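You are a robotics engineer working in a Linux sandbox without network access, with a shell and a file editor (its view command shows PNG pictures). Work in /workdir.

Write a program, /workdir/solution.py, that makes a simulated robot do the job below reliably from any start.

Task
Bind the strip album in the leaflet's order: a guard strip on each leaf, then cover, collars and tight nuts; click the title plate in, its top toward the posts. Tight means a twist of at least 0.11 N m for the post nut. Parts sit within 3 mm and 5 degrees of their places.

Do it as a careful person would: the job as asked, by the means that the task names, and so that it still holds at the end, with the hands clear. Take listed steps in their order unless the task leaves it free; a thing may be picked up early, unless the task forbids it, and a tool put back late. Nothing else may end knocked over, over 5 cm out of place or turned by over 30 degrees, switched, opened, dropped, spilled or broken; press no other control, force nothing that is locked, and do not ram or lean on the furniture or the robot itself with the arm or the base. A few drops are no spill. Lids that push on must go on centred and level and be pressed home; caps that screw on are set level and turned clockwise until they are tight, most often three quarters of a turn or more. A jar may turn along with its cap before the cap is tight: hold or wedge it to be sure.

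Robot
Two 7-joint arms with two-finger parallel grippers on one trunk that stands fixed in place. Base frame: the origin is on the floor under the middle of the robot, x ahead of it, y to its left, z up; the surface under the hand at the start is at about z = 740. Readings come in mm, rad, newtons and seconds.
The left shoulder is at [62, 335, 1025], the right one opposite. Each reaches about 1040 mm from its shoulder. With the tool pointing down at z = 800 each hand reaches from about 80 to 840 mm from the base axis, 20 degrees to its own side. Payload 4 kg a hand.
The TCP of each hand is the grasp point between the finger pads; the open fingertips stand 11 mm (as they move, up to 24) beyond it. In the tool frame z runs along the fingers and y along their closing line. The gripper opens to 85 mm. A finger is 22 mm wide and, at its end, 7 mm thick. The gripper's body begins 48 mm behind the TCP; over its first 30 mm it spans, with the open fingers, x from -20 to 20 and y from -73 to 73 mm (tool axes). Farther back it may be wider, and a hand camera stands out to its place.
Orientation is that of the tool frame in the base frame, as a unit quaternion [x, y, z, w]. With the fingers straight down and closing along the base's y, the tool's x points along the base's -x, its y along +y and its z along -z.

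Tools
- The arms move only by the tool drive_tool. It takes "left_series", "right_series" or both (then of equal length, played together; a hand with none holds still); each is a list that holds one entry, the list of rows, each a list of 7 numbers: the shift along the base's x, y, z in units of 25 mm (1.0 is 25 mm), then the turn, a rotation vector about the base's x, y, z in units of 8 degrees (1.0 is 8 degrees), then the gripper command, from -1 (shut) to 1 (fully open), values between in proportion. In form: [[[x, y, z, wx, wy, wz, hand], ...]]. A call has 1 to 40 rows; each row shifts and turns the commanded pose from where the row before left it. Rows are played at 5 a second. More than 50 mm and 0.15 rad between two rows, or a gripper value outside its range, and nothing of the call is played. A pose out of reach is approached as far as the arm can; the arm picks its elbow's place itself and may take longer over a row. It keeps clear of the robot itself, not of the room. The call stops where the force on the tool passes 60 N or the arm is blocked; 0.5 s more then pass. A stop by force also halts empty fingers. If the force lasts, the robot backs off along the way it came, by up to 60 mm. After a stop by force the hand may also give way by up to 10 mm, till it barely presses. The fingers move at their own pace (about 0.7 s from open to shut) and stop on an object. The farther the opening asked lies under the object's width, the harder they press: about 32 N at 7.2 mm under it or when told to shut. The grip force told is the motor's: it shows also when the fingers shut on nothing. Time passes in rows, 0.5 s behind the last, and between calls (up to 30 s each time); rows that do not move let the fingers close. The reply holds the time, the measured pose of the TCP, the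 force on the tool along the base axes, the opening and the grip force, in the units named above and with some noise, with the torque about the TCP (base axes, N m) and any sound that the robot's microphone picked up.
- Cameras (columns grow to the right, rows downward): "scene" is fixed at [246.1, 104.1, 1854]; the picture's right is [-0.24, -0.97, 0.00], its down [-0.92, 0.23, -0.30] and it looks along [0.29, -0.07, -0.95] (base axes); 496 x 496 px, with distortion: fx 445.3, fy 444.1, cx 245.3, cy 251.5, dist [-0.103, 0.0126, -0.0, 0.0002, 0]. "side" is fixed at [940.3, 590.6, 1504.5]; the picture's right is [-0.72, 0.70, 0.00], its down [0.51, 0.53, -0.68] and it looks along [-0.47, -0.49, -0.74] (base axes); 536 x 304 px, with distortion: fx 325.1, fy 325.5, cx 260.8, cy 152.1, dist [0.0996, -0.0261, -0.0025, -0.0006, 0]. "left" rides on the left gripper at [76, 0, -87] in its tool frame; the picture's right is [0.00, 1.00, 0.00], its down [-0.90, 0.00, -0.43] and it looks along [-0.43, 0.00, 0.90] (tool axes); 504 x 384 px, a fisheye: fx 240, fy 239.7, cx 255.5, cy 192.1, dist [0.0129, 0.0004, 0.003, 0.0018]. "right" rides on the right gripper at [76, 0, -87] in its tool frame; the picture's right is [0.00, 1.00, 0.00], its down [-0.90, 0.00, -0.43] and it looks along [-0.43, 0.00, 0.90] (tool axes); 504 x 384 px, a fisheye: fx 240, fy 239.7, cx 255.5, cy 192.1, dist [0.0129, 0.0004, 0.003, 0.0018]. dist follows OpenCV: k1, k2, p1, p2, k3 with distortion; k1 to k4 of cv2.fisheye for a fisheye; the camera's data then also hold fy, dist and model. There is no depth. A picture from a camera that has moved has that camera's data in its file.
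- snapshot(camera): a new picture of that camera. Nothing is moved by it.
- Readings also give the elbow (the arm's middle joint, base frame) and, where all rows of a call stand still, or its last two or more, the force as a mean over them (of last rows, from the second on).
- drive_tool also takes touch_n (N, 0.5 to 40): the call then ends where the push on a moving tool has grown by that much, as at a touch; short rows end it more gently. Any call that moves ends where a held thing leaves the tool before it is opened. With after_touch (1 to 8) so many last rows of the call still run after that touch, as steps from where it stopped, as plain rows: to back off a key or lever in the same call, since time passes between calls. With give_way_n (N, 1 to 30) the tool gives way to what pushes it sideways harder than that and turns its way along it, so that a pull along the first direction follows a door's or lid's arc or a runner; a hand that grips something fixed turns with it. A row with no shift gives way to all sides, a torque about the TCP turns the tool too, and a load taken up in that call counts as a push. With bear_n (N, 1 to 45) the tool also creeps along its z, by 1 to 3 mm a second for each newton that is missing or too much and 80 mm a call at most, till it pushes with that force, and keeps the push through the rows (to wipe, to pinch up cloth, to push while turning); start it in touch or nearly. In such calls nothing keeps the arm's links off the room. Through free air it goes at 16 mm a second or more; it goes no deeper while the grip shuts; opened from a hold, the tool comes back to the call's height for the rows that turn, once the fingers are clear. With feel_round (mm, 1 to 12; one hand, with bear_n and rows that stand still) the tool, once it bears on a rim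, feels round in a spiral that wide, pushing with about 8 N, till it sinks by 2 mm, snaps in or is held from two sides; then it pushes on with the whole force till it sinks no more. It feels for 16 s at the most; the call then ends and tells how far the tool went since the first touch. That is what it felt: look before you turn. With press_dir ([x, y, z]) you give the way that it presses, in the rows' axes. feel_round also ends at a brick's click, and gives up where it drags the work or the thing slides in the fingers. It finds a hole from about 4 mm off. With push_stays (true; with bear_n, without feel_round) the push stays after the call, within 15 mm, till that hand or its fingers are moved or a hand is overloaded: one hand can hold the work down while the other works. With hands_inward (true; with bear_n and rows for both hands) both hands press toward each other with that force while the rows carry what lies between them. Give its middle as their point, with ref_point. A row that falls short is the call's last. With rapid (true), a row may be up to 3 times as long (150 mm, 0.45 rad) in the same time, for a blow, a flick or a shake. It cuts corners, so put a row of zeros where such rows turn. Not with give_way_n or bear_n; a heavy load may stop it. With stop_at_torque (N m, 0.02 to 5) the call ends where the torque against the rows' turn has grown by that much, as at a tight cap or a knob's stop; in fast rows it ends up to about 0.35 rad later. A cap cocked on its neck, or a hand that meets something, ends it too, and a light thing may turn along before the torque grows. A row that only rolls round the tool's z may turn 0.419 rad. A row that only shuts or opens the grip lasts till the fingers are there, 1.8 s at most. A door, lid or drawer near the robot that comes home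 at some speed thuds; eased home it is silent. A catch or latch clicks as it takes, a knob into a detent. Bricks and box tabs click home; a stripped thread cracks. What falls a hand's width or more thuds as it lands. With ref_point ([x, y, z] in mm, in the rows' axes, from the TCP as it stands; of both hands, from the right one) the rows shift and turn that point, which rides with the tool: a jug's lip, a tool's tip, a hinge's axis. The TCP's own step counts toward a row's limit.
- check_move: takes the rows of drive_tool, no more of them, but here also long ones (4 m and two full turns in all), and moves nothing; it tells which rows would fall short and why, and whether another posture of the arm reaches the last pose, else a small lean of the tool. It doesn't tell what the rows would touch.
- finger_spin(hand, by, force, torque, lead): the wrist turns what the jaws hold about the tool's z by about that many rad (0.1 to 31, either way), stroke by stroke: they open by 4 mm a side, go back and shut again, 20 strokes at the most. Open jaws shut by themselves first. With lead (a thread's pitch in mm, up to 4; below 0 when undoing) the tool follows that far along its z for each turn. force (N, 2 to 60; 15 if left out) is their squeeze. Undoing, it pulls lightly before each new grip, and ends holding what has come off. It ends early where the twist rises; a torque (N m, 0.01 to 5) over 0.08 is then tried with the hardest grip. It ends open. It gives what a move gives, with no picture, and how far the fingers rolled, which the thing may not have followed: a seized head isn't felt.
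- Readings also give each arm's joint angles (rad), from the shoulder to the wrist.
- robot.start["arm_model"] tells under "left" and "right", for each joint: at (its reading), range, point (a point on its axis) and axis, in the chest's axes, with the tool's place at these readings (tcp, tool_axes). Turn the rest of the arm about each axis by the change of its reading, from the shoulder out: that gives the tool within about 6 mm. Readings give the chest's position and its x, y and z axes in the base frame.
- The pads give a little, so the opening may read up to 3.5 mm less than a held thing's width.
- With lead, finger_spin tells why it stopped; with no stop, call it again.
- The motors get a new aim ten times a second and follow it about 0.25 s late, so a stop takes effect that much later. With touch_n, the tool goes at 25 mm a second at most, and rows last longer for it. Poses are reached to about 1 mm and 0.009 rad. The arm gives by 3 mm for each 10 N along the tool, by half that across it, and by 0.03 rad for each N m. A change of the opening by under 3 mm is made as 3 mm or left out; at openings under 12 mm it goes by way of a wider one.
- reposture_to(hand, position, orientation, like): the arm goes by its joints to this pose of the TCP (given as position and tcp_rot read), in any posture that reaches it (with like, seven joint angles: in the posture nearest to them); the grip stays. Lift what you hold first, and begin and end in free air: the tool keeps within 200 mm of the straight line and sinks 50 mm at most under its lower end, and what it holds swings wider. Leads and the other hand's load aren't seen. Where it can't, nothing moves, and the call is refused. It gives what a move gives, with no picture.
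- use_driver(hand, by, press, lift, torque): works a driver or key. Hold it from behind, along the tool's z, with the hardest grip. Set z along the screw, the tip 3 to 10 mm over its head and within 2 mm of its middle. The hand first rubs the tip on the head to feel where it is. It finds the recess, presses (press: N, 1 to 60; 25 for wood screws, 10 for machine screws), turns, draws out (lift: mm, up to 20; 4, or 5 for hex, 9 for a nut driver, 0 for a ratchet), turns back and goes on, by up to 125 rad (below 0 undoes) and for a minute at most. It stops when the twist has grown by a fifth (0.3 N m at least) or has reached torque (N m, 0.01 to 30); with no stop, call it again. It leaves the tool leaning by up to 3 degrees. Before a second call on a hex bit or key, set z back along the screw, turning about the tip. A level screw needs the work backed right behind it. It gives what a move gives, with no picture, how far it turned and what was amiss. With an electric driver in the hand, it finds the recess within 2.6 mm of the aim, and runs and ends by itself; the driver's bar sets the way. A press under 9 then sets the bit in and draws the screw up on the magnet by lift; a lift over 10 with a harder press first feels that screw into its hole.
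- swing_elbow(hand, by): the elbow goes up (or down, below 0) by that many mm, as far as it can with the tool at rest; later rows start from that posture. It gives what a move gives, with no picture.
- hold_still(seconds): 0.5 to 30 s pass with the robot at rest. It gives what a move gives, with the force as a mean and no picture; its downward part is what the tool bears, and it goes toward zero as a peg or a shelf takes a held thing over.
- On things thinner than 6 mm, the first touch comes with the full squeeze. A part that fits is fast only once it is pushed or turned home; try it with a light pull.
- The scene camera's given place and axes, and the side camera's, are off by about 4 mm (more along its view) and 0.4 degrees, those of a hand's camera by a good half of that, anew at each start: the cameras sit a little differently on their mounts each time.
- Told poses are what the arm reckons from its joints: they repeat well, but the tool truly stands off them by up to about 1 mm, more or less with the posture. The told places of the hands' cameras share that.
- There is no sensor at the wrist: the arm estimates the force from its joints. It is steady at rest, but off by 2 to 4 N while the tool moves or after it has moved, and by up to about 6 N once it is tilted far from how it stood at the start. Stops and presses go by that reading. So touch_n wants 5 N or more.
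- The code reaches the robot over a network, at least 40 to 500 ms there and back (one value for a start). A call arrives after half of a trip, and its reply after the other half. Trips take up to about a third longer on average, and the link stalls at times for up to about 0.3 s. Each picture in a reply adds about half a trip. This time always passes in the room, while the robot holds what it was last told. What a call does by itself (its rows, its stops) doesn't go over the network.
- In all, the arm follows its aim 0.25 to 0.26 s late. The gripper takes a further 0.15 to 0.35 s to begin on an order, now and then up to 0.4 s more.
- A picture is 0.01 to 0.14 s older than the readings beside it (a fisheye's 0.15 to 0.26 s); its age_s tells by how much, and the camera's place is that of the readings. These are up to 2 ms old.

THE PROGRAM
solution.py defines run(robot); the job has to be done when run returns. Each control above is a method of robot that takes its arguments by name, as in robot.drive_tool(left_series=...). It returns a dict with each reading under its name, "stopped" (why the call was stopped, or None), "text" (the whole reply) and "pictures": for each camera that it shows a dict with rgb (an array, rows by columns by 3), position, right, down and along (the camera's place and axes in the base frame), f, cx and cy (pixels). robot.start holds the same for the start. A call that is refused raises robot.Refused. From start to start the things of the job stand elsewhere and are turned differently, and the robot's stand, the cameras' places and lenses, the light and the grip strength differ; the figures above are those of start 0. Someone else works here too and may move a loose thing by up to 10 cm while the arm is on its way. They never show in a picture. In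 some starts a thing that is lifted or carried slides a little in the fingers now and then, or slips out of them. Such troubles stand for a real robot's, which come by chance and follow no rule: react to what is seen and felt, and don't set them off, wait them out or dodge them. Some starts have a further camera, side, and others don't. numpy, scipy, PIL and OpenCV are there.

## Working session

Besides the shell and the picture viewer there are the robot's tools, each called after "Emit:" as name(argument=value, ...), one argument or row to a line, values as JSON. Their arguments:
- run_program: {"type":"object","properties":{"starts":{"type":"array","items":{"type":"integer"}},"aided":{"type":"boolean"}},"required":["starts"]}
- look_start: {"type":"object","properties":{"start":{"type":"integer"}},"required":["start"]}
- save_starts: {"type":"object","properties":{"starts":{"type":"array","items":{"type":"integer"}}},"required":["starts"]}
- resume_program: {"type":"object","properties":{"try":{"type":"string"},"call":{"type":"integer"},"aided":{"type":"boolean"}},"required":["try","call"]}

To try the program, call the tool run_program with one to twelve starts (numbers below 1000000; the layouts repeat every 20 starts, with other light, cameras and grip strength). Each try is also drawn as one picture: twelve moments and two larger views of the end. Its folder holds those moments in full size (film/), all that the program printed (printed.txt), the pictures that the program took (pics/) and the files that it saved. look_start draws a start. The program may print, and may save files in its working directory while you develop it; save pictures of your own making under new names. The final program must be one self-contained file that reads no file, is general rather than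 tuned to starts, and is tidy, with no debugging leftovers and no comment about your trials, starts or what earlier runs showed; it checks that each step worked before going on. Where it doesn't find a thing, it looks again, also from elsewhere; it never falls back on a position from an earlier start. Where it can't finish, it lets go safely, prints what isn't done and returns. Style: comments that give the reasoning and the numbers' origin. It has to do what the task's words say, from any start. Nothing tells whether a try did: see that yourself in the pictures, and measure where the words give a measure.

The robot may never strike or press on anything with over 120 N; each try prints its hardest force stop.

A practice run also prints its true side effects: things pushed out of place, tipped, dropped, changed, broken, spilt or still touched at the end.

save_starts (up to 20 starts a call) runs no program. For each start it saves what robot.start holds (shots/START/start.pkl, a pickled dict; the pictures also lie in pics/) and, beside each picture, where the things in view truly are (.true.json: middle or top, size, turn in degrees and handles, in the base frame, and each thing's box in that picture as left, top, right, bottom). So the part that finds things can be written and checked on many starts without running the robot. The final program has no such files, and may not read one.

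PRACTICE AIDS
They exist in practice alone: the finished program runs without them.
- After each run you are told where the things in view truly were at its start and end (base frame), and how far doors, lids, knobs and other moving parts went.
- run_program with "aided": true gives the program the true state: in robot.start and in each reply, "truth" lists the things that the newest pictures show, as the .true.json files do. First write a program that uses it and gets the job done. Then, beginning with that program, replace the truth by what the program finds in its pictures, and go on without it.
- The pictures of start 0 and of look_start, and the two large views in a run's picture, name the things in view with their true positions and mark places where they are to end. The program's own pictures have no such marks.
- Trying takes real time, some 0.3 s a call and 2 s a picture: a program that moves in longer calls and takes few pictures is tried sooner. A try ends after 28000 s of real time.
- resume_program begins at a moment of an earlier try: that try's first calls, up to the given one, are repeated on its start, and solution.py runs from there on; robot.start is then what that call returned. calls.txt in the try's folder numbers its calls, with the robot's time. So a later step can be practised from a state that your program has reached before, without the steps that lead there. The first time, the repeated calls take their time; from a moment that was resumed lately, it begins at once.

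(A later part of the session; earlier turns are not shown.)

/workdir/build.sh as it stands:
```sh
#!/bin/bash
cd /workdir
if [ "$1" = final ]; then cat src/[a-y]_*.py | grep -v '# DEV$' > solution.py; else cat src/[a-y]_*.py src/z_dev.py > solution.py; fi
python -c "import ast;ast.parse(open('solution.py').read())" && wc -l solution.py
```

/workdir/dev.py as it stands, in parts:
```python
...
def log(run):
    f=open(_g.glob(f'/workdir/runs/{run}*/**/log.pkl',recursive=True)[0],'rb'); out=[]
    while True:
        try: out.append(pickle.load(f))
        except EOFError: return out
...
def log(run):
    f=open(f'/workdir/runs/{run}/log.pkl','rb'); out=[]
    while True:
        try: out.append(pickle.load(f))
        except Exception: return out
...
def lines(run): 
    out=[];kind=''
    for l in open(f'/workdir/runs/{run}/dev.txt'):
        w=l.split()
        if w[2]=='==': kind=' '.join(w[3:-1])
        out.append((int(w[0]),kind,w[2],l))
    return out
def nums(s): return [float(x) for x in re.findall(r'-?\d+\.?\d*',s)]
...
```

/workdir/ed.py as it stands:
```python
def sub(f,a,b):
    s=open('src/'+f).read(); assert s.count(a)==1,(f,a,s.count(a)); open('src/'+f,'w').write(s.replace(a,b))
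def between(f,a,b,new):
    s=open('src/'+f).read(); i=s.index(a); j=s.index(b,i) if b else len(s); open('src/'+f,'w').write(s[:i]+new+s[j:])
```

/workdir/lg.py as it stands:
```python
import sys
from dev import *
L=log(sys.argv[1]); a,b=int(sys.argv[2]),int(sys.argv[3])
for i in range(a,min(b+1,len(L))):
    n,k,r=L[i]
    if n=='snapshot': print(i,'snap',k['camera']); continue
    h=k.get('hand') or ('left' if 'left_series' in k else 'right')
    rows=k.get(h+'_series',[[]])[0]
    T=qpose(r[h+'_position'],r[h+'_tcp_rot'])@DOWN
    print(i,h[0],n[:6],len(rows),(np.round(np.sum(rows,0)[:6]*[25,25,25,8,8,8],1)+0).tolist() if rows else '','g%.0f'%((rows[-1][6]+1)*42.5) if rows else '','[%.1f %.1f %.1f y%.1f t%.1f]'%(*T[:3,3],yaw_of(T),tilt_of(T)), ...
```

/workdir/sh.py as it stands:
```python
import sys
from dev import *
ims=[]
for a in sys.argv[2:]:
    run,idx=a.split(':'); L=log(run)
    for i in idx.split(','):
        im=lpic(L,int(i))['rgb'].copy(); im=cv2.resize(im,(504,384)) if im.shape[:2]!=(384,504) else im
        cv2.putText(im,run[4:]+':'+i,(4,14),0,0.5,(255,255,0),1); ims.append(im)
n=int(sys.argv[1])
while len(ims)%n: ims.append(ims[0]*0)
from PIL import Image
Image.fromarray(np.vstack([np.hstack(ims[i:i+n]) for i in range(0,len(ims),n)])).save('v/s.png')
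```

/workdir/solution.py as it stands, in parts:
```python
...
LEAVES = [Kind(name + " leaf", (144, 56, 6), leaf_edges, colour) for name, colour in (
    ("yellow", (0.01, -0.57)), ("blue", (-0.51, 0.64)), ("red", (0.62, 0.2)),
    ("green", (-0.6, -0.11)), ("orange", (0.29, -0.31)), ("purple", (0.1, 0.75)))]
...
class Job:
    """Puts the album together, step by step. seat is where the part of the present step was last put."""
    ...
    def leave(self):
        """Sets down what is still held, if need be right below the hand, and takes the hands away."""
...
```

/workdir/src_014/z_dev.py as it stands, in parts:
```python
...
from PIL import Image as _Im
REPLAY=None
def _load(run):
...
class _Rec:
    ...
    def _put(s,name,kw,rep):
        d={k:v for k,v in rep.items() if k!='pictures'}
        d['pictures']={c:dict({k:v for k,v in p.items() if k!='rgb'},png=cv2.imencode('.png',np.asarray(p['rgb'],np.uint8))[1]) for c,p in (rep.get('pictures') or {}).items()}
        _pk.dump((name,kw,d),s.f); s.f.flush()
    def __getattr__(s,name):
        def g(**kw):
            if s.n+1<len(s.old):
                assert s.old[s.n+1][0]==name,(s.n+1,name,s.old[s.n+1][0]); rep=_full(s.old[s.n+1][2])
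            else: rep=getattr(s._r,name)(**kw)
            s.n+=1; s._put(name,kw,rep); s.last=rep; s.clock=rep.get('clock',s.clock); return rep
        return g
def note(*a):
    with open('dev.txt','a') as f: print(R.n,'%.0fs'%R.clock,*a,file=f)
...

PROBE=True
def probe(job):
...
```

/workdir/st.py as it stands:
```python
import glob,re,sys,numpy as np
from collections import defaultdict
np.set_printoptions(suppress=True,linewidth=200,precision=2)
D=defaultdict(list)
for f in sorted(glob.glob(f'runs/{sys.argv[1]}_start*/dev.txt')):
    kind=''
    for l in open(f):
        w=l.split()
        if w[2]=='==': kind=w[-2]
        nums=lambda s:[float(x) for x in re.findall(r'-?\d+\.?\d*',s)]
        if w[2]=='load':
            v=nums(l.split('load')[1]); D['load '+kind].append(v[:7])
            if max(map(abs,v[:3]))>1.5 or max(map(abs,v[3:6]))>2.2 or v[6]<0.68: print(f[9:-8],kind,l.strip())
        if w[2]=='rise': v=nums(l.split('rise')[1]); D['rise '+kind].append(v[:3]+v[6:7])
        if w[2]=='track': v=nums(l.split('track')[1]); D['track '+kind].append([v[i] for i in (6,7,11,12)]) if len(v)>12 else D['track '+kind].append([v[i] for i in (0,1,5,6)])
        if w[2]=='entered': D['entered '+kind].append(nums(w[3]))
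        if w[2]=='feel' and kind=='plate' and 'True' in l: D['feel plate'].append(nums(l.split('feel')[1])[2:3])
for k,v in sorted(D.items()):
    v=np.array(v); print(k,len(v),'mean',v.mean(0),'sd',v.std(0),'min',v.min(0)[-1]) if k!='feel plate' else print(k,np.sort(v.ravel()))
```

```bash
cd /workdir && for s in 4 17 14; do echo "--- $s"; n=$(grep -n TROUBLE runs/021_start$s/dev.txt | head -1 | cut -d: -f1); sed -n "$((n-6)),$((n+26))p" runs/021_start$s/dev.txt | cut -c1-220; done
```

```text
--- 4
294 601s   plan right [642.8 -375.9 770.3 y-114.3 t0.0] -1.5
296 604s   feel right [-0.3 -0.4 -0.7 -0.1 0.1 -0.1] False
297 606s   grip right cover 58.1 [0.3 0.0 -19.6 0.0 0.0 0.0]
299 612s   load [-0.1 -0.1 -0.5 0.1 -0.0 0.0] 0.93 58.1
299 612s   measure guard strip [550.5 19.1 780.0 y-105.8 t0.0] 0.97 110
299 612s   track [0.1 -0.1 0.0 0.0 0.0 0.1] posts [-0.3 -0.2 -0.0 0.0 0.0 -0.1] 0.97 59
300 614s TROUBLE the cover is not in the fingers
300 614s == cover 0
304 618s   measure cover [529.4 25.0 779.6 y-109.5 t13.8] 0.6 245
306 621s   measure cover [533.1 21.8 778.8 y-107.2 t8.9] 0.65 213
308 624s   measure cover [514.3 29.1 787.4 y73.9 t12.7] 0.65 199
308 624s   plan right [513.7 30.0 804.2 y-106.0 t0.0] 0.5
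310 627s   measure cover [534.8 29.9 781.9 y-106.0 t1.7] 0.51 245
316 636s around cover [(0.72, '[465.7 46.0 750.0 y72.0 t0.0]'), (0.44, '[471.8 50.2 784.0 y-105.9 t0.0]'), (0.06, '[525.7 18.0 750.0 y72.0 t0.0]'), (-0.03, '[532.2 28.8 784.0 y-105.9 t0.0]')]
316 636s   plan left [465.7 46.0 770.2 y72.0 t0.0] 47.7
319 646s   measure cover [464.1 42.4 740.0 y74.8 t0.8] 0.64 250
335 681s survey cover [(0.61, '[462.0 44.0 750.0 y76.5 t0.0]'), (-0.05, '[566.0 -36.0 750.0 y-13.5 t0.0]'), (-0.06, '[250.0 128.0 750.0 y-90.0 t0.0]')]
335 681s survey title plate [(0.89, '[567.5 -342.5 750.0 y62.3 t0.0]'), (0.5, '[287.5 107.5 750.0 y-90.0 t0.0]'), (0.49, '[287.5 57.5 750.0 y-90.0 t0.0]')]
335 681s survey collar [(0.95, '[375.0 47.5 740.0 y-0.0 t0.0]'), (0.9, '[625.0 32.5 740.0 y-0.0 t0.0]'), (0.6, '[260.0 167.5 740.0 y-0.0 t0.0]'), (0.47, '[540.0 -362.5 740.0 y-0.0 t0.0]')]
335 681s survey nut [(0.93, '[435.0 85.0 740.0 y-0.0 t0.0]'), (0.85, '[610.0 -57.5 740.0 y-0.0 t0.0]'), (0.66, '[557.5 -375.0 740.0 y-0.0 t0.0]'), (0.49, '[842.5 -175.0 740.0 y-0.0 t0.0]')]
335 681s   plan left [456.8 45.3 770.2 y76.5 t16.0] 43.6
337 693s   measure cover [464.3 42.4 740.6 y74.8 t0.7] 0.63 253
353 729s survey cover [(0.58, '[470.0 40.0 750.0 y76.5 t0.0]'), (-0.04, '[554.0 -68.0 750.0 y-9.0 t0.0]'), (-0.11, '[582.0 36.0 750.0 y-13.5 t0.0]')]
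353 729s survey title plate [(0.89, '[565.0 -342.5 750.0 y69.2 t0.0]'), (0.54, '[295.0 137.5 750.0 y-90.0 t0.0]'), (0.53, '[295.0 32.5 750.0 y-90.0 t0.0]')]
353 729s survey collar [(0.95, '[372.5 50.0 740.0 y-0.0 t0.0]'), (0.91, '[625.0 35.0 740.0 y-0.0 t0.0]'), (0.45, '[547.5 -340.0 740.0 y-0.0 t0.0]'), (0.4, '[525.0 -177.5 740.0 y-0.0 t0.0]')]
353 729s survey nut [(0.95, '[435.0 85.0 740.0 y-0.0 t0.0]'), (0.94, '[615.0 -57.5 740.0 y-0.0 t0.0]'), (0.69, '[555.0 -375.0 740.0 y-0.0 t0.0]'), (0.36, '[592.5 -510.0 740.0 y-0.0 t0.0]')]
353 729s   plan left [470.0 40.0 770.2 y76.5 t0.0] 59.4
355 740s   measure cover [464.2 43.0 740.5 y74.8 t0.4] 0.63 250
355 740s   plan left [554.0 -68.0 770.2 y171.0 t0.0] 15.5
357 744s   measure cover [534.0 -30.9 730.5 y-15.4 t9.7] 0.27 236
357 744s   plan left [582.0 36.0 770.2 y166.5 t0.0] 9.8
359 747s   measure cover [571.4 67.6 748.4 y-14.2 t3.3] 0.3 245
359 747s TROUBLE no cover is to be seen within reach
--- 17
251 514s   plan left [582.2 130.2 766.7 y89.6 t0.0] -0.3
253 518s   feel left [0.4 0.4 0.2 -0.0 -0.0 -0.2] False
254 520s   grip left purple leaf 56.0 [-0.4 0.0 -16.7 -0.0 -0.0 -180.0]
256 524s   load [0.3 -0.0 0.2 -1.1 -0.0 0.1] 0.97 56.0
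256 524s   measure guard strip [611.9 -74.8 774.1 y-99.2 t0.0] 0.97 121
256 524s   track [0.3 0.3 0.1 0.0 0.0 -0.2] posts [-0.1 -0.3 -0.1 0.0 0.0 0.1] 0.86 102
257 526s TROUBLE the purple leaf is not in the fingers
257 526s == purple leaf 0
261 530s   measure purple leaf [599.0 -71.7 777.9 y81.3 t5.6] 0.52 286
263 532s   measure purple leaf [591.9 -72.4 772.1 y-98.1 t3.8] 0.56 253
265 535s   measure purple leaf [599.4 -70.3 778.9 y-98.5 t14.8] 0.6 254
265 535s   plan right [592.0 -71.2 794.5 y-99.0 t0.0] 0.5
268 545s   measure purple leaf [595.1 -72.6 791.8 y-99.1 t10.4] 0.63 286
289 584s survey cover [(0.8, '[666.0 -448.0 750.0 y-72.0 t0.0]'), (0.08, '[630.0 -72.0 750.0 y81.0 t0.0]'), (-0.0, '[542.0 -20.0 750.0 y-9.0 t0.0]')]
289 584s survey guard strip [(0.91, '[742.5 300.0 750.0 y84.2 t0.0]'), (0.65, '[795.0 -282.5 750.0 y-29.0 t0.0]'), (0.55, '[890.0 170.0 750.0 y14.5 t0.0]')]
289 584s survey title plate [(0.84, '[580.0 -470.0 750.0 y-69.2 t0.0]'), (0.62, '[732.5 317.5 750.0 y83.1 t0.0]'), (0.58, '[725.0 257.5 750.0 y83.1 t0.0]')]
289 584s survey collar [(0.94, '[455.0 -75.0 740.0 y-0.0 t0.0]'), (0.91, '[687.5 -315.0 740.0 y-0.0 t0.0]'), (0.63, '[730.0 317.5 740.0 y-0.0 t0.0]'), (0.57, '[845.0 -292.5 740.0 y-0.0 t0.0]')]
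289 584s survey nut [(0.95, '[407.5 -12.5 740.0 y-0.0 t0.0]'), (0.93, '[687.5 -52.5 740.0 y-0.0 t0.0]'), (0.7, '[590.0 -502.5 740.0 y-0.0 t0.0]'), (0.44, '[565.0 -470.0 740.0 y-0.0 t0.0]')]
304 626s survey cover [(0.84, '[662.0 -444.0 750.0 y-72.0 t0.0]'), (0.02, '[602.0 8.0 750.0 y76.5 t0.0]'), (0.0, '[586.0 -164.0 750.0 y85.5 t0.0]')]
304 626s survey guard strip [(0.92, '[740.0 300.0 750.0 y84.2 t0.0]'), (0.54, '[870.0 182.5 750.0 y29.0 t0.0]'), (0.44, '[385.0 -77.5 750.0 y-90.0 t0.0]')]
304 626s survey title plate [(0.9, '[580.0 -467.5 750.0 y-69.2 t0.0]'), (0.49, '[402.5 -17.5 750.0 y34.6 t0.0]'), (0.42, '[597.5 -445.0 750.0 y13.8 t0.0]')]
304 626s survey collar [(0.95, '[455.0 -72.5 740.0 y-0.0 t0.0]'), (0.94, '[687.5 -312.5 740.0 y-0.0 t0.0]'), (0.5, '[722.5 252.5 740.0 y-0.0 t0.0]'), (0.33, '[562.5 -17.5 740.0 y-0.0 t0.0]')]
304 626s survey nut [(0.95, '[687.5 -52.5 740.0 y-0.0 t0.0]'), (0.94, '[407.5 -10.0 740.0 y-0.0 t0.0]'), (0.45, '[587.5 -500.0 740.0 y-0.0 t0.0]'), (0.22, '[620.0 -437.5 740.0 y-0.0 t0.0]')]
304 626s TROUBLE no purple leaf is to be seen within reach
304 626s == purple leaf 0
319 668s survey cover [(0.81, '[662.0 -444.0 750.0 y-72.0 t0.0]'), (0.02, '[622.0 -108.0 750.0 y58.5 t0.0]')]
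319 668s survey guard strip [(0.91, '[742.5 300.0 750.0 y84.2 t0.0]'), (0.54, '[870.0 177.5 750.0 y26.1 t0.0]'), (0.44, '[380.0 -70.0 750.0 y-90.0 t0.0]')]
319 668s survey title plate [(0.9, '[580.0 -470.0 750.0 y-69.2 t0.0]'), (0.55, '[735.0 342.5 750.0 y-90.0 t0.0]'), (0.51, '[725.0 255.0 750.0 y83.1 t0.0]')]
319 668s survey collar [(0.94, '[455.0 -72.5 740.0 y-0.0 t0.0]'), (0.92, '[687.5 -315.0 740.0 y-0.0 t0.0]'), (0.53, '[732.5 317.5 740.0 y-0.0 t0.0]'), (0.49, '[725.0 255.0 740.0 y-0.0 t0.0]')]
319 668s survey nut [(0.95, '[407.5 -12.5 740.0 y-0.0 t0.0]'), (0.92, '[687.5 -55.0 740.0 y-0.0 t0.0]'), (0.44, '[585.0 -442.5 740.0 y-0.0 t0.0]'), (0.37, '[595.0 -500.0 740.0 y-0.0 t0.0]')]
334 710s survey cover [(0.79, '[662.0 -448.0 750.0 y-72.0 t0.0]'), (0.09, '[626.0 -100.0 750.0 y81.0 t0.0]'), (-0.02, '[542.0 -24.0 750.0 y-4.5 t0.0]')]
334 710s survey guard strip [(0.93, '[740.0 300.0 750.0 y84.2 t0.0]'), (0.64, '[805.0 -287.5 750.0 y-29.0 t0.0]'), (0.56, '[887.5 170.0 750.0 y14.5 t0.0]')]
334 710s survey title plate [(0.84, '[580.0 -470.0 750.0 y-69.2 t0.0]'), (0.59, '[732.5 342.5 750.0 y-90.0 t0.0]'), (0.56, '[727.5 292.5 750.0 y76.2 t0.0]')]
--- 14
121 271s   plan right [480.4 -155.3 766.4 y-89.9 t0.0] -0.5
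123 275s   feel right [0.4 0.1 -0.5 -0.0 -0.2 -0.1] False
124 277s   grip right red leaf 56.1 [-0.4 0.0 -16.0 0.0 0.0 0.0]
126 280s   load [-0.3 0.2 -0.1 -1.1 -0.1 0.1] 0.89 56.1
126 280s   measure guard strip [532.7 -8.1 756.1 y-151.7 t0.0] 0.97 113
126 280s   track [-0.3 0.2 0.1 0.0 0.0 0.4] posts [-0.4 -0.0 -0.0 0.0 0.0 -0.1] 0.84 92
127 282s TROUBLE the red leaf is not in the fingers
127 282s == red leaf 0
135 293s   plan right [529.3 -1.0 776.5 y-151.8 t0.0] -1.0
137 296s   measure red leaf [528.5 0.2 754.8 y-151.8 t1.9] 0.55 288
143 304s   leaf [549.3 -33.0 750.0 y27.0 t0.0] 0.71 [0.62 0.69]
143 304s   leaf [521.3 11.0 750.0 y27.0 t0.0] 0.85 [  0.58 218.6 ]
143 304s   leaf [523.6 9.7 760.0 y-151.8 t0.0] 0.86 [  0.58 218.54]
143 304s   leaf [555.2 -32.3 760.0 y-151.8 t0.0] 0.77 [0.62 0.7 ]
143 304s   plan left [549.3 -33.0 766.5 y27.0 t0.0] 49.7
146 320s   measure red leaf [551.1 -33.1 751.1 y-152.3 t22.9] 0.99 281
146 320s   plan right [551.1 -33.1 759.7 y-152.3 t0.0] 47.7
149 331s   measure red leaf [551.5 -32.6 751.8 y-151.6 t24.1] 0.96 278
149 331s   agree [551.5 -32.6 751.8 y-151.6 t24.1] 0.6
149 331s   plan right [551.5 -32.6 759.7 y-151.6 t0.0] 46.7
151 335s   feel right [-0.1 0.4 16.8 -0.0 -0.0 -0.0] True
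151 335s TROUBLE something is in the way of the red leaf
151 335s == red leaf 0
151 335s   plan right [551.5 -32.6 759.7 y-151.6 t0.0] 52.7
153 337s   measure red leaf [551.6 -32.8 751.2 y-151.6 t23.1] 0.97 280
153 337s   plan right [551.6 -32.8 759.7 y-151.6 t0.0] 52.7
155 339s   measure red leaf [552.0 -33.0 751.7 y-151.6 t23.5] 0.99 278
155 339s   agree [552.0 -33.0 751.7 y-151.6 t23.5] 0.4
155 339s   plan right [552.0 -33.0 759.7 y-151.6 t0.0] 52.7
157 343s   feel right [-0.2 -0.5 16.8 -0.1 0.1 -0.1] True
157 343s TROUBLE something is in the way of the red leaf
157 343s == red leaf 0
157 343s   plan right [552.0 -33.0 759.7 y-151.6 t0.0] 58.7
```

```bash
cd /workdir && ls runs/021_start4 runs/021_start4/film; python - <<'E'
from dev import *
for s in (148,172,116,171,19,1,4,7,10,18,14,17):
    L=log(f'021_start{s}')
    for i,(n,k,r) in enumerate(L):
        st=r.get('stopped') or ''
        if 'left the tool' in st:
            h='left' if 'left_series' in k else 'right'
            print(s,i,len(k[h+'_series'][0]),st[:20],r[h+'_position'],r.get('heard'),r[h+'_finger_gap'])
E
```

```text
runs/021_start4:
calls.txt
dev.txt
film
film.png
log.pkl
pics
printed.txt
solution.py

runs/021_start4/film:
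00_0s.png
01_82s.png
02_180s.png
03_288s.png
04_449s.png
05_682s.png
06_884s.png
07_985s.png
08_1138s.png
09_1346s.png
10_1607s.png
11_1784s.png
172 56 14 stopped in row 13 (r [582.3, -42.2, 834.5] None 48.9
4 300 7 stopped in row 5 (ri [513.9, 30.2, 837.3] None 50.4
10 312 7 stopped in row 6 (ri [451.5, 27.4, 837.3] None 48.8
10 480 10 stopped in row 5 (ri [402.3, 91.7, 845.8] None 12.5
18 91 17 stopped in row 4 (ri [370.5, 103.4, 834.9] None 47.9
18 99 2 stopped in row 2 (ri [386.4, 103.1, 772.1] None 49.3
14 127 8 stopped in row 6 (ri [528.3, -1.0, 832.8] None 46.8
17 257 7 stopped in row 7 (le [591.8, -70.4, 827.7] None 47.9
```

```bash
cd /workdir && python - <<'E'
from dev import *
for run in sorted(os.listdir('runs')):
    if run[:3] not in ('013','014','021'): continue
    L=log(run); t0=None
    for i,(n,k,r) in enumerate(L):
        if n!='drive_tool': continue
        h='left' if 'left_series' in k else 'right'
        st=r.get('stopped') or ''
        if 'left the tool' in st:
            print(run,i,len(k[h+'_series'][0]),st[:20],r[h+'_position'],r[h+'_force'],r.get('heard'),r[h+'_finger_gap'],'held for %.1f'%(r['clock']-(t0 or 0)))
        if r[h+'_gripper_force']>15:
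            if t0 is None: t0=r['clock']
        else: t0=None
for s,i in ((4,319),(17,268),(14,149),(10,320)):
    L=log(f'021_start{s}')
    for t in L[i][2].get('truth',[]):
        if t['name'] in ({4:'album cover',10:'album cover',17:'purple album leaf',14:'red album leaf'}[s],'album back board'): print(s,t)
E
python sh.py 4 021_start4:299,304,306,319 021_start17:256,261,265,268 021_start14:126,130,146,149
```

```text
014_start18 60 17 stopped in row 10 (r [499.1, -195.1, 835.1] [1.1, 1.7, -0.8] None 45.1 held for 2.5
014_start18 103 17 stopped in row 5 (ri [586.3, -256.1, 835.7] [0.7, 1.8, -1.0] None 47.9 held for 1.6
014_start18 213 13 stopped in row 5 (ri [511.3, -259.0, 788.1] [-0.7, 0.5, 2.0] None 45.1 held for 10.2
014_start18 326 17 stopped in row 5 (ri [425.7, -244.3, 835.5] [-0.7, 1.2, -0.1] None 47.9 held for 1.5
014_start18 353 13 stopped in row 11 (r [425.4, -246.7, 771.4] [-1.2, 0.9, 1.0] None 47.9 held for 12.4
014_start18 364 16 stopped in row 9 (ri [430.4, -212.3, 835.8] [-0.4, 2.2, 0.6] None 47.9 held for 7.5
014_start6 298 34 stopped in row 34 (r [499.8, 51.4, 837.6] [0.1, -0.1, -1.3] None 49.2 held for 7.0
021_start10 312 7 stopped in row 6 (ri [451.5, 27.4, 837.3] [-1.7, -0.4, 0.5] None 48.8 held for 6.4
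021_start10 480 10 stopped in row 5 (ri [402.3, 91.7, 845.8] [1.1, -1.5, 0.5] None 12.5 held for 1.4
021_start14 127 8 stopped in row 6 (ri [528.3, -1.0, 832.8] [-0.2, 0.5, 0.6] None 46.8 held for 5.7
021_start17 257 7 stopped in row 7 (le [591.8, -70.4, 827.7] [-1.0, -0.5, 2.2] None 47.9 held for 5.8
021_start172 56 14 stopped in row 13 (r [582.3, -42.2, 834.5] [-1.5, 2.8, 1.0] None 48.9 held for 3.2
021_start18 91 17 stopped in row 4 (ri [370.5, 103.4, 834.9] [1.2, 1.0, 0.4] None 47.9 held for 1.3
021_start18 99 2 stopped in row 2 (ri [386.4, 103.1, 772.1] [0.3, 1.8, 0.5] None 49.3 held for 239.9
021_start4 300 7 stopped in row 5 (ri [513.9, 30.2, 837.3] [-0.8, -0.4, -1.1] None 50.4 held for 7.3
4 {'name': 'album back board', 'centre': [531.0, 24.0, 773.0], 'size': [150.0, 60.0, 66.0], 'yaw': -106.0, 'tilt': 0, 'foot_top_z': [740.0, 805.0]}
4 {'name': 'album cover', 'centre': [464.0, 43.0, 743.0], 'size': [150.0, 58.0, 7.0], 'yaw': -105.0, 'tilt': 180, 'foot_top_z': [740.0, 747.0]}
17 {'name': 'album back board', 'centre': [592.0, -72.0, 773.0], 'size': [150.0, 60.0, 66.0], 'yaw': -99.0, 'tilt': 0, 'foot_top_z': [740.0, 805.0]}
17 {'name': 'purple album leaf', 'centre': [596.0, -72.0, 798.0], 'size': [144.0, 56.0, 6.0], 'yaw': -99.0, 'tilt': 38, 'foot_top_z': [778.0, 818.0]}
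14 {'name': 'album back board', 'centre': [524.0, 10.0, 773.0], 'size': [150.0, 60.0, 66.0], 'yaw': -152.0, 'tilt': 0, 'foot_top_z': [740.0, 805.0]}
14 {'name': 'red album leaf', 'centre': [552.0, -34.0, 754.0], 'size': [144.0, 56.0, 6.0], 'yaw': -152.0, 'tilt': 23, 'foot_top_z': [740.0, 767.0]}
10 {'name': 'album back board', 'centre': [452.0, 28.0, 773.0], 'size': [150.0, 60.0, 66.0], 'yaw': -90.0, 'tilt': 0, 'foot_top_z': [740.0, 805.0]}
10 {'name': 'album cover', 'centre': [428.0, 27.0, 788.0], 'size': [150.0, 58.0, 7.0], 'yaw': -91.0, 'tilt': 0, 'foot_top_z': [784.0, 791.0]}Traceback (most recent call last):
  File "/workdir/sh.py", line 7, in <module>
    im=lpic(L,int(i))['rgb'].copy(); im=cv2.resize(im,(504,384)) if im.shape[:2]!=(384,504) else im
       ~~~~^^^^^^^^^^
  File "/workdir/dev.py", line 24, in lpic
    P=L[i][2]['pictures']; p=dict(P[c] if c else list(P.values())[0]); p['rgb']=cv2.imdecode(p['png'],1); return p
                                                 ~~~~~~~~~~~~~~~~^^^
IndexError: list index out of range
```

View /workdir/v/s.png

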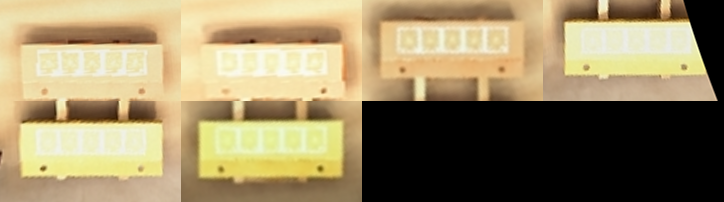

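```bash
cd /workdir && python sh.py 4 021_start4:299,304,306,319 021_start17:256,261,265,268 021_start14:126,137,146,149
```

```text
(no output)
```

View /workdir/v/s.png

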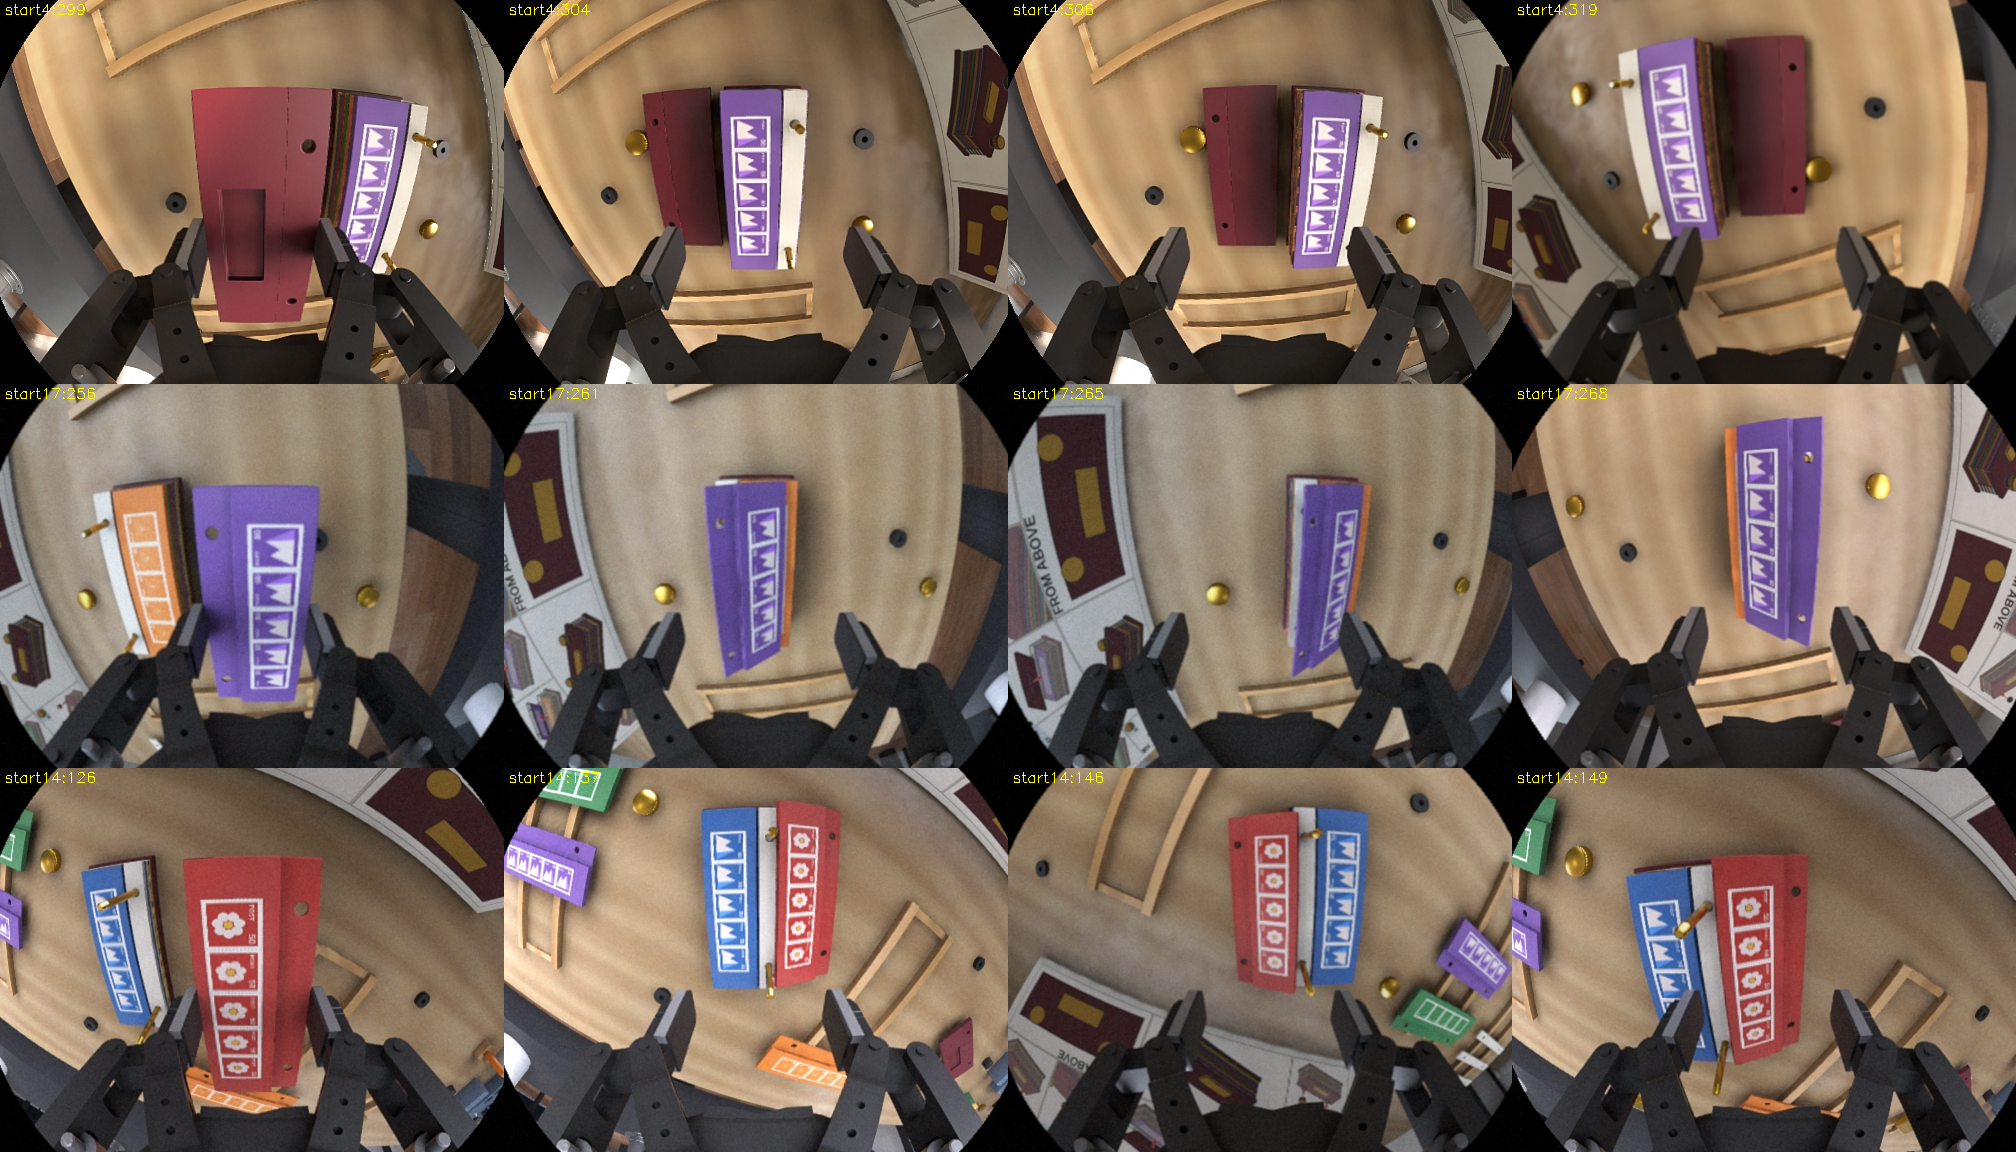

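```bash
cd /workdir && n=$(grep -n TROUBLE runs/021_start10/dev.txt | head -1 | cut -d: -f1); sed -n "$((n)),$((n+8))p" runs/021_start10/dev.txt | cut -c1-200; echo; n=$(grep -n TROUBLE runs/021_start18/dev.txt | head -1 | cut -d: -f1); sed -n "$((n)),$((n+30))p" runs/021_start18/dev.txt | cut -c1-200;  echo; n=$(grep -n TROUBLE runs/021_start7/dev.txt | head -1 | cut -d: -f1); sed -n "$((n-7)),$((n+12))p" runs/021_start7/dev.txt | cut -c1-200
```

```text
312 588s TROUBLE the cover is not in the fingers
312 588s == cover 0
316 591s   measure cover [428.2 28.4 784.8 y-91.8 t0.3] 0.89 246
316 591s   track [-1.0 -24.0 0.0 0.0 0.0 -1.1] posts [-0.3 0.1 -0.0 0.0 0.0 0.3] 0.48 69
316 591s == title plate 0
316 591s   plan right [390.0 -327.5 778.3 y69.2 t0.0] 1.9
318 599s   measure title plate [388.2 -324.9 750.0 y73.9 t0.0] 0.9 58
318 599s   plan right [388.2 -324.9 778.4 y73.9 t0.0] 0.6
320 601s   measure title plate [388.9 -324.0 750.0 y73.2 t0.0] 0.93 58

91 228s TROUBLE the blue leaf is not in the fingers
91 228s == blue leaf 0
92 230s   plan right [370.5 103.4 766.5 y-93.6 t0.0] -0.2
94 232s   measure blue leaf [387.1 102.0 749.5 y-94.1 t0.2] 1.0 288
94 232s   plan right [387.1 102.0 766.2 y-94.1 t0.0] -0.2
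96 234s   measure blue leaf [386.7 101.7 749.5 y-94.1 t0.7] 1.0 285
96 234s   agree [386.7 101.8 749.8 y-94.1 t0.0] 0.4
96 234s   plan right [386.7 101.8 766.3 y-94.1 t0.0] -0.2
98 237s   feel right [-0.2 -0.1 0.2 0.3 -0.2 -0.2] False
99 240s TROUBLE the blue leaf is not in the fingers
99 240s == blue leaf 0
100 241s   plan right [386.6 103.1 766.5 y-93.8 t0.0] 5.8
102 243s   measure blue leaf [392.5 102.7 749.3 y-94.8 t0.4] 0.98 289
102 243s   plan right [392.5 102.7 766.1 y-94.8 t0.0] 20.6
104 246s   measure blue leaf [392.2 102.6 749.2 y-94.8 t0.3] 0.99 285
104 246s   agree [392.2 102.7 749.7 y-94.8 t0.0] 0.3
104 246s   plan right [392.2 102.7 766.1 y-94.8 t0.0] 19.8
106 249s   feel right [-0.2 1.7 4.0 0.4 -0.1 -0.1] False
107 251s TROUBLE the blue leaf is not in the fingers
107 251s == blue leaf 0
108 253s   plan right [394.3 104.5 766.5 y-94.9 t0.0] 31.4
110 255s   measure blue leaf [396.2 103.8 751.1 y-94.6 t2.2] 0.84 288
110 255s   plan right [396.1 104.0 766.4 y-94.4 t0.0] 36.9
112 258s   measure blue leaf [396.0 104.5 751.2 y-94.4 t1.1] 0.82 285
112 258s   agree [395.7 104.1 749.7 y-94.2 t0.0] 0.4
112 258s   plan right [395.7 104.1 766.1 y-94.2 t0.0] 35.8
114 261s   feel right [-0.7 1.5 4.8 0.6 0.1 -0.2] True
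115 263s TROUBLE the blue leaf is not in the fingers
115 263s == blue leaf 0
116 265s   plan right [396.8 105.6 766.5 y-94.5 t0.0] 38.7
118 267s   measure blue leaf [400.0 105.0 751.1 y-94.6 t1.5] 0.84 288

364 648s   plan left [400.0 25.0 765.6 y135.0 t0.0] -0.1
366 654s   measure collar [399.1 22.8 750.0 y-0.0 t0.0] 0.85 48
366 654s   plan left [399.1 22.8 775.6 y135.0 t0.0] -1.1
368 656s   measure collar [400.9 20.9 749.9 y-0.0 t0.0] 0.9 48
368 656s   agree [397.6 24.2 740.0 y-0.0 t0.0] 0.0
368 656s   plan left [397.6 24.2 765.6 y135.0 t0.0] -1.1
370 659s   feel left [-0.3 -0.0 -0.4 0.0 -0.1 -0.0] False
371 660s TROUBLE the collar is not in the fingers
371 660s == collar 0
372 661s   plan left [397.7 24.1 765.6 y165.0 t0.0] 0.1
374 664s   measure collar [397.7 24.1 740.0 y135.0 t0.0] 0.0 48
380 672s around collar [(0.91, '[407.7 109.1 740.0 y-0.0 t0.0]'), (0.46, '[257.7 6.6 740.0 y-0.0 t0.0]'), (0.42, '[525.3 -21.3 791.0 y-86.9 t0.0]'), (0.15, '[460.5 20.3 791.0 y-86.9 t0.0]')]
380 672s   plan left [407.7 109.1 765.6 y150.0 t0.0] -0.5
382 675s   measure collar [408.7 106.4 750.0 y-0.0 t0.0] 0.92 48
382 675s   plan left [408.7 106.4 775.6 y150.0 t0.0] -1.5
384 677s   measure collar [411.3 105.0 749.9 y-0.0 t0.0] 1.0 48
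384 677s   agree [407.3 107.4 740.0 y-0.0 t0.0] 0.3
384 677s   plan left [407.3 107.4 765.6 y150.0 t0.0] -1.5
386 680s   feel left [0.1 -0.1 -0.3 -0.1 -0.0 0.1] False
387 682s   grip left collar 17.6 [-0.1 0.0 -25.3 0.0 0.0 0.0]
```

```bash
cd /workdir && python st.py 021 | cut -c1-170; python st.py 014 | grep -v mean | cut -c1-150; python lg.py 021_start18 97 100 | cut -c1-200;  python lg.py 021_start18 106 107 | cut -c1-200
```

```text
start10 strip 110 238s   load [-0.2 0.3 -2.1 -0.3 -0.2 -0.1] 0.98 14.8
start10 leaf 173 350s   load [0.5 0.4 -1.6 -2.6 0.7 -0.1] 0.9 56.2
start10 plate 327 617s   load [1.6 -0.0 0.0 -0.0 -0.0 -0.0] 0.88 19.9
start116 leaf 220 448s   load [-0.4 -0.1 -2.3 -2.6 0.5 -0.2] 0.87 56.0
start148 nut 403 771s   load [0.2 0.0 0.0 0.0 -0.0 -0.0] 0.58 20.3
start17 strip 236 492s   load [0.6 -0.1 -1.6 0.0 -0.0 -0.3] 0.95 14.7
start171 collar 400 791s   load [-0.1 -0.2 0.0 -0.0 0.0 0.0] 0.67 17.8
start19 nut 399 805s   load [0.6 -0.0 0.0 0.0 0.0 0.0] 0.58 20.8
start4 leaf 127 297s   load [-0.4 0.1 -2.6 -0.9 0.3 -0.5] 0.94 55.9
start7 collar 394 689s   load [-0.0 0.0 0.0 0.0 -0.0 -0.0] 0.65 17.6
start7 nut 436 758s   load [0.8 0.1 0.0 0.0 -0.0 0.0] 0.54 20.9
entered collar 14 mean [59.89] sd [0.41] min 59.2
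entered cover 6 mean [60.25] sd [0.41] min 59.5
entered leaf 56 mean [60.16] sd [0.33] min 59.5
entered strip 56 mean [60.39] sd [0.44] min 59.5
feel plate [ 2.7 10.2 10.3 10.4 10.5 10.5 10.6 10.6 12.4 12.6 12.6 12.6 29.1 29.6 29.7 29.8 29.8 29.8 29.9]
load collar 42 mean [-0.05  0.    0.    0.    0.    0.    0.89] sd [0.15 0.08 0.   0.   0.   0.   0.08] min 0.65
load cover 20 mean [ 0.03  0.03 -0.21  0.09  0.    0.01  0.9 ] sd [0.36 0.15 0.41 0.37 0.2  0.13 0.05] min 0.8
load leaf 170 mean [ 0.01  0.06 -0.05 -0.38  0.01 -0.03  0.93] sd [0.28 0.16 0.41 0.52 0.16 0.11 0.04] min 0.81
load nut 28 mean [0.13 0.05 0.   0.   0.   0.   0.94] sd [0.42 0.07 0.   0.   0.   0.   0.13] min 0.54
load plate 16 mean [0.04 0.02 0.   0.   0.   0.   0.93] sd [0.72 0.17 0.   0.   0.   0.   0.06] min 0.75
load strip 168 mean [ 0.07  0.    0.1  -0.02 -0.07 -0.05  0.95] sd [0.21 0.11 0.41 0.11 0.24 0.18 0.03] min 0.86
rise collar 14 mean [ 0.    0.11 -0.14  0.84] sd [0.   0.24 0.63 0.09] min 0.69
rise nut 35 mean [-0.01 -0.    2.69  0.62] sd [0.05 0.25 3.21 0.29] min 0.1
rise plate 7 mean [0.   0.16 1.29 0.91] sd [0.17 0.18 0.55 0.06] min 0.81
track  1 mean [0.   0.   0.   0.84] sd [0. 0. 0. 0.] min 0.84
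track collar 28 mean [ 0.04 -0.34  0.08  0.77] sd [0.38 0.43 0.23 0.27] min 0.0
track cover 15 mean [-0.34 -0.11 -0.01  0.84] sd [0.32 0.25 0.22 0.14] min 0.48
track leaf 114 mean [-0.01 -0.13 -0.01  0.9 ] sd [0.33 0.31 0.19 0.06] min 0.64
track nut 64 mean [ 0.03 -0.12  0.02  0.69] sd [0.35 0.4  0.27 0.38] min 0.0
track plate 23 mean [-0.08 -0.07  0.06  0.78] sd [0.27 0.22 0.2  0.16] min 0.37
track strip 112 mean [ 0.03 -0.21  0.01  0.9 ] sd [0.39 0.32 0.21 0.07] min 0.71
start1 plate 327 681s   load [1.7 -0.3 -0.2 0.0 2.1 0.3] 0.82 20.0
start15 plate 343 676s   load [-1.8 0.1 -0.1 -0.0 -1.4 -0.4] 0.75 19.9
start15 plate 487 909s   load [-0.5 -0.2 0.0 0.0 0.0 -0.4] 0.67 19.9
start15 nut 582 1085s   load [0.9 -0.1 -0.0 -0.0 -0.0 -0.0] 0.61 20.7
start18 leaf 164 368s   load [-0.5 0.1 -0.1 -2.4 -0.0 -0.1] 0.96 56.0
start18 leaf 399 820s   load [-0.9 0.0 0.5 -2.3 0.4 0.0] 0.97 56.0
start2 nut 486 1035s   load [-0.0 0.2 -0.0 0.0 0.0 -0.0] 0.57 20.9
start3 nut 511 982s   load [1.7 0.4 0.0 0.0 0.0 0.0] 0.82 20.4
start4 nut 501 1060s   load [1.8 0.1 0.0 -0.0 -0.0 0.0] 0.69 20.4
start7 plate 336 593s   load [1.9 0.2 -0.3 -0.0 2.3 -0.4] 0.86 20.2
start8 plate 364 776s   load [-1.7 0.0 -0.3 -0.0 -2.3 -0.1] 0.97 20.1
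feel plate [ 4.7  4.8  5.   5.5  5.6  5.7  5.8 10.1 10.1 10.2 10.2 10.6 10.7 11.1 11.2 11.4 12.9 13.6 13.7 14.  14.  14.  14.2 14.2 14.3 14.4 29.5 29.
97 r drive_ 2 [-0.4, -0.1, -19.9, 0.0, -0.1, 0.0] g69 [386.5 101.8 789.0 y-94.3 t0.3] [-0.2, 1.9, 1.6] 0.0 gap 69.2 0.2    
98 r drive_ 7 [0.1, 0.0, -22.2, 0.1, 0.1, 0.1] g69 [386.6 102.0 766.5 y-94.3 t0.3] [0.6, 2.3, -0.2] -0.14 gap 69.2 0.0    
99 r drive_ 2 [0.0, 0.0, 0.0, 0.0, 0.0, 0.0] g48 [386.4 103.1 772.1 y-93.8 t0.8] [0.3, 1.8, 0.5] -0.19 gap 49.3 0.0 stopped in row 2 (right hand): the held thing left the tool; the commanded pose is n
100 r drive_ 2 [0.0, 0.0, 0.0, 0.0, 0.0, 0.0] g69 [386.4 103.2 771.9 y-93.8 t0.7] [-0.1, 1.3, 0.3] -0.2 gap 69.7 0.1    
106 r drive_ 7 [0.0, 0.0, -21.8, 0.0, 0.0, 0.0] g69 [394.0 102.8 770.1 y-94.9 t0.4] [0.5, -0.4, 6.5] 0.03 gap 70.3 1.7    
107 r drive_ 2 [0.0, 0.0, 0.0, 0.0, 0.0, 0.0] g48 [394.1 104.6 775.4 y-94.9 t0.6] [1.7, -1.4, 14.8] -0.11 gap 50.4 5.0    
```

```bash
cd /workdir && for s in 148 19 171; do echo "--- $s"; grep -E "quarter|rise nut|== nut" runs/021_start$s/dev.txt | cut -c1-130 | awk '{ if ($3=="quarter") printf "q%s:%s(%s) ", $4,$5,$15; else print "\n"$0 }'; done
```

```text
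--- 148

392 747s == nut 0

413 797s   rise nut [0.1 -0.1 4.2 0.0 0.0 -0.0] 0.52
q0:0.3(-0.01) q1:0.1(-0.12) q2:0.2(0.01) q3:0.2(0.1) q0:0.2(-0.08) q1:0.2(0.1) q2:0.2(0.02) q3:0.1(-0.06) q0:0.1(-0.04) q1:0.3(0.05) q2:0.4(0.02) q3:0.7(0.16) q0:4.0(0.13) q0:3.7(0.27) 
473 949s   rise nut [0.0 0.1 0.2 0.0 0.0 0.0] 0.88

473 949s == nut 0

496 1005s   rise nut [-0.1 -0.1 4.8 0.0 0.0 -0.0] 0.52
q0:0.3(0.06) q1:0.2(0.14) q2:0.2(0.17) q3:0.1(0.07) q0:0.2(0.24) q1:0.0(0.13) q2:0.1(0.13) q3:1.7(0.28) q0:2.8(0.26) 
546 1143s   rise nut [-0.1 0.0 -0.1 0.0 0.0 -0.0] 0.85
--- 19

390 789s == nut 0

411 838s   rise nut [-0.0 -0.7 3.5 0.0 0.0 0.0] 0.75
q0:0.3(-0.04) q1:0.3(-0.08) q2:0.4(-0.07) q3:0.2(-0.1) q0:0.2(-0.17) q1:0.3(0.02) q2:0.2(0.09) q3:0.2(0.02) q0:0.3(-0.1) q1:0.3(-0.16) q2:0.2(0.05) q3:0.4(0.0) q0:0.0(-0.11) q1:0.5(-0.21) q2:0.2(0.05) q3:1.2(0.05) q0:3.8(0.37) q0:3.0(0.3) 
489 1026s   rise nut [-0.0 0.1 2.1 0.0 0.0 0.0] 0.77

489 1026s == nut 0

512 1083s   rise nut [-0.0 0.4 6.5 0.0 0.0 -0.0] 0.72
q0:0.3(0.04) q1:0.4(0.09) q2:0.5(0.0) q3:0.2(0.12) q0:0.6(0.07) q1:-0.1(0.13) q2:0.3(0.0) q3:2.2(0.26) q0:3.8(0.25) 
563 1227s   rise nut [-0.0 0.1 -0.0 0.0 0.0 0.0] 0.82
--- 171

411 806s == nut 0

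432 859s   rise nut [0.1 -0.1 4.1 0.0 0.0 0.0] 0.82
q0:2.0(-0.19) q0:1.4(-0.16) q1:0.4(-0.26) q2:0.4(-0.12) q3:0.3(-0.15) q0:0.6(-0.25) q1:0.3(-0.14) q2:0.2(-0.13) q3:0.4(-0.08) q0:0.5(-0.13) q1:0.4(-0.27) q2:1.8(-0.05) q0:4.2(0.04) 
493 1006s   rise nut [-0.0 -0.1 1.5 0.0 0.0 -0.0] 0.88

493 1006s == nut 0

516 1061s   rise nut [-0.1 0.3 6.2 0.0 0.0 0.0] 0.78
q0:2.7(0.01) q0:1.4(0.01) q1:0.6(-0.11) q2:0.4(0.08) q3:0.2(0.1) q0:0.6(-0.08) q1:0.4(-0.07) q2:1.6(0.17) q0:3.7(0.14) 
571 1200s   rise nut [0.0 0.2 1.0 0.0 0.0 0.0] 1.0
```

```bash
cd /workdir && head -5 runs/021_start14/calls.txt && sed -n 118,128p runs/021_start14/calls.txt | cut -c1-150 && grep -E "^(11[0-9]|12[0-3]) " runs/021_start14/dev.txt | cut -c1-120; python - <<'E'
from dev import *
for s in (148,172,116,171,19,1,4,7,10,18,14,17):
    z=[(nums(l.split('load')[1])[2],k[-4:],i) for i,k,w,l in lines(f'021_start{s}') if w=='load' and k[-4:] in('leaf','trip','over')]
    print(s,len(z),[a for a in z if a[0]<-0.9])
E
```

```text
1 6.3 s drive_tool
2 14.8 s drive_tool
3 16.0 s drive_tool
4 16.2 s snapshot
5 19.1 s drive_tool
118 269.1 s drive_tool
119 269.3 s snapshot
120 271.4 s drive_tool
121 271.6 s snapshot
122 272.9 s drive_tool
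123 275.1 s drive_tool
124 276.8 s drive_tool
125 280.5 s drive_tool
126 280.7 s snapshot
127 282.5 s drive_tool
128 284.0 s drive_tool
110 253s   feel left [0.7 -0.3 0.4 0.0 0.0 0.2] False
114 258s   measure guard strip [533.0 -8.1 759.3 y-152.1 t2.4] 0.96 150
116 260s   measure guard strip [532.4 -7.3 758.5 y-151.6 t1.7] 0.93 150
116 260s   track [0.6 -0.4 0.0 0.0 0.0 0.1] posts [-0.1 -0.1 0.0 0.0 0.0 -0.0] 0.86 185
116 260s == red leaf 0
116 260s   plan right [482.0 -152.0 766.5 y-90.0 t0.0] 0.5
119 269s   measure red leaf [480.3 -155.2 750.0 y-89.8 t0.5] 0.99 289
119 269s   plan right [480.3 -155.2 766.4 y-89.8 t0.0] -0.5
121 271s   measure red leaf [480.4 -155.3 749.9 y-89.9 t0.0] 0.99 285
121 271s   agree [480.4 -155.3 749.9 y-89.9 t0.0] 0.2
121 271s   plan right [480.4 -155.3 766.4 y-89.9 t0.0] -0.5
123 275s   feel right [0.4 0.1 -0.5 -0.0 -0.2 -0.1] False
148 39 [(-1.1, 'over', 301)]
172 0 []
116 39 [(-2.3, 'leaf', 220)]
171 39 [(-1.0, 'leaf', 219)]
19 39 []
1 39 []
4 37 [(-2.6, 'leaf', 127)]
7 39 []
10 37 [(-2.1, 'trip', 110), (-1.2, 'trip', 153), (-1.6, 'leaf', 173)]
18 6 []
14 13 []
17 31 [(-1.4, 'trip', 109), (-1.6, 'trip', 236)]
```

```bash
cd /workdir && python - <<'E'
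from ed import *
sub('z_dev.py','''            s.n+=1; s._put(name,kw,rep);''','''            if s.n+2==len(s.old): hook()
            s.n+=1; s._put(name,kw,rep);''')
between('z_dev.py','PROBE=True',None,'''class _End(Exception): pass
def hook(): pass
def after(job): pass
def experiment(job): job.run(); print('DONE'); note('DONE'); after(job)
def run(robot):
    global R,job
    R=_Rec(robot); job=Job(R)
    try: experiment(job)
    except _End: return
    except (Trouble, robot.Refused) as trouble:
        print(f"Stopped: {trouble}. Not done: {', '.join(kind.name for kind, _ in job.todo)}."); note('STOPPED',trouble)
    job.leave()
''')
sub('z_dev.py','''            else: rep=getattr(s._r,name)(**kw)''','''            elif s.n>=LAST: raise _End
            else: rep=getattr(s._r,name)(**kw)''')
sub('z_dev.py','REPLAY=None','REPLAY=None; LAST=1e9')
E
sed -n '/^def probe/,/^def run/p' runs/021_start1/solution.py | head -n -1 > probe.py
cat > x.sh <<'E'
#!/bin/bash
# build with an experiment appended
cd /workdir; ./build.sh; cat >> solution.py
E
chmod +x x.sh; ./x.sh <<'E'
REPLAY=('021_start14',121); LAST=136
def hook():
    for k in LEAVES: k.bite=-8.5
E
```

```text
1684 solution.py
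```

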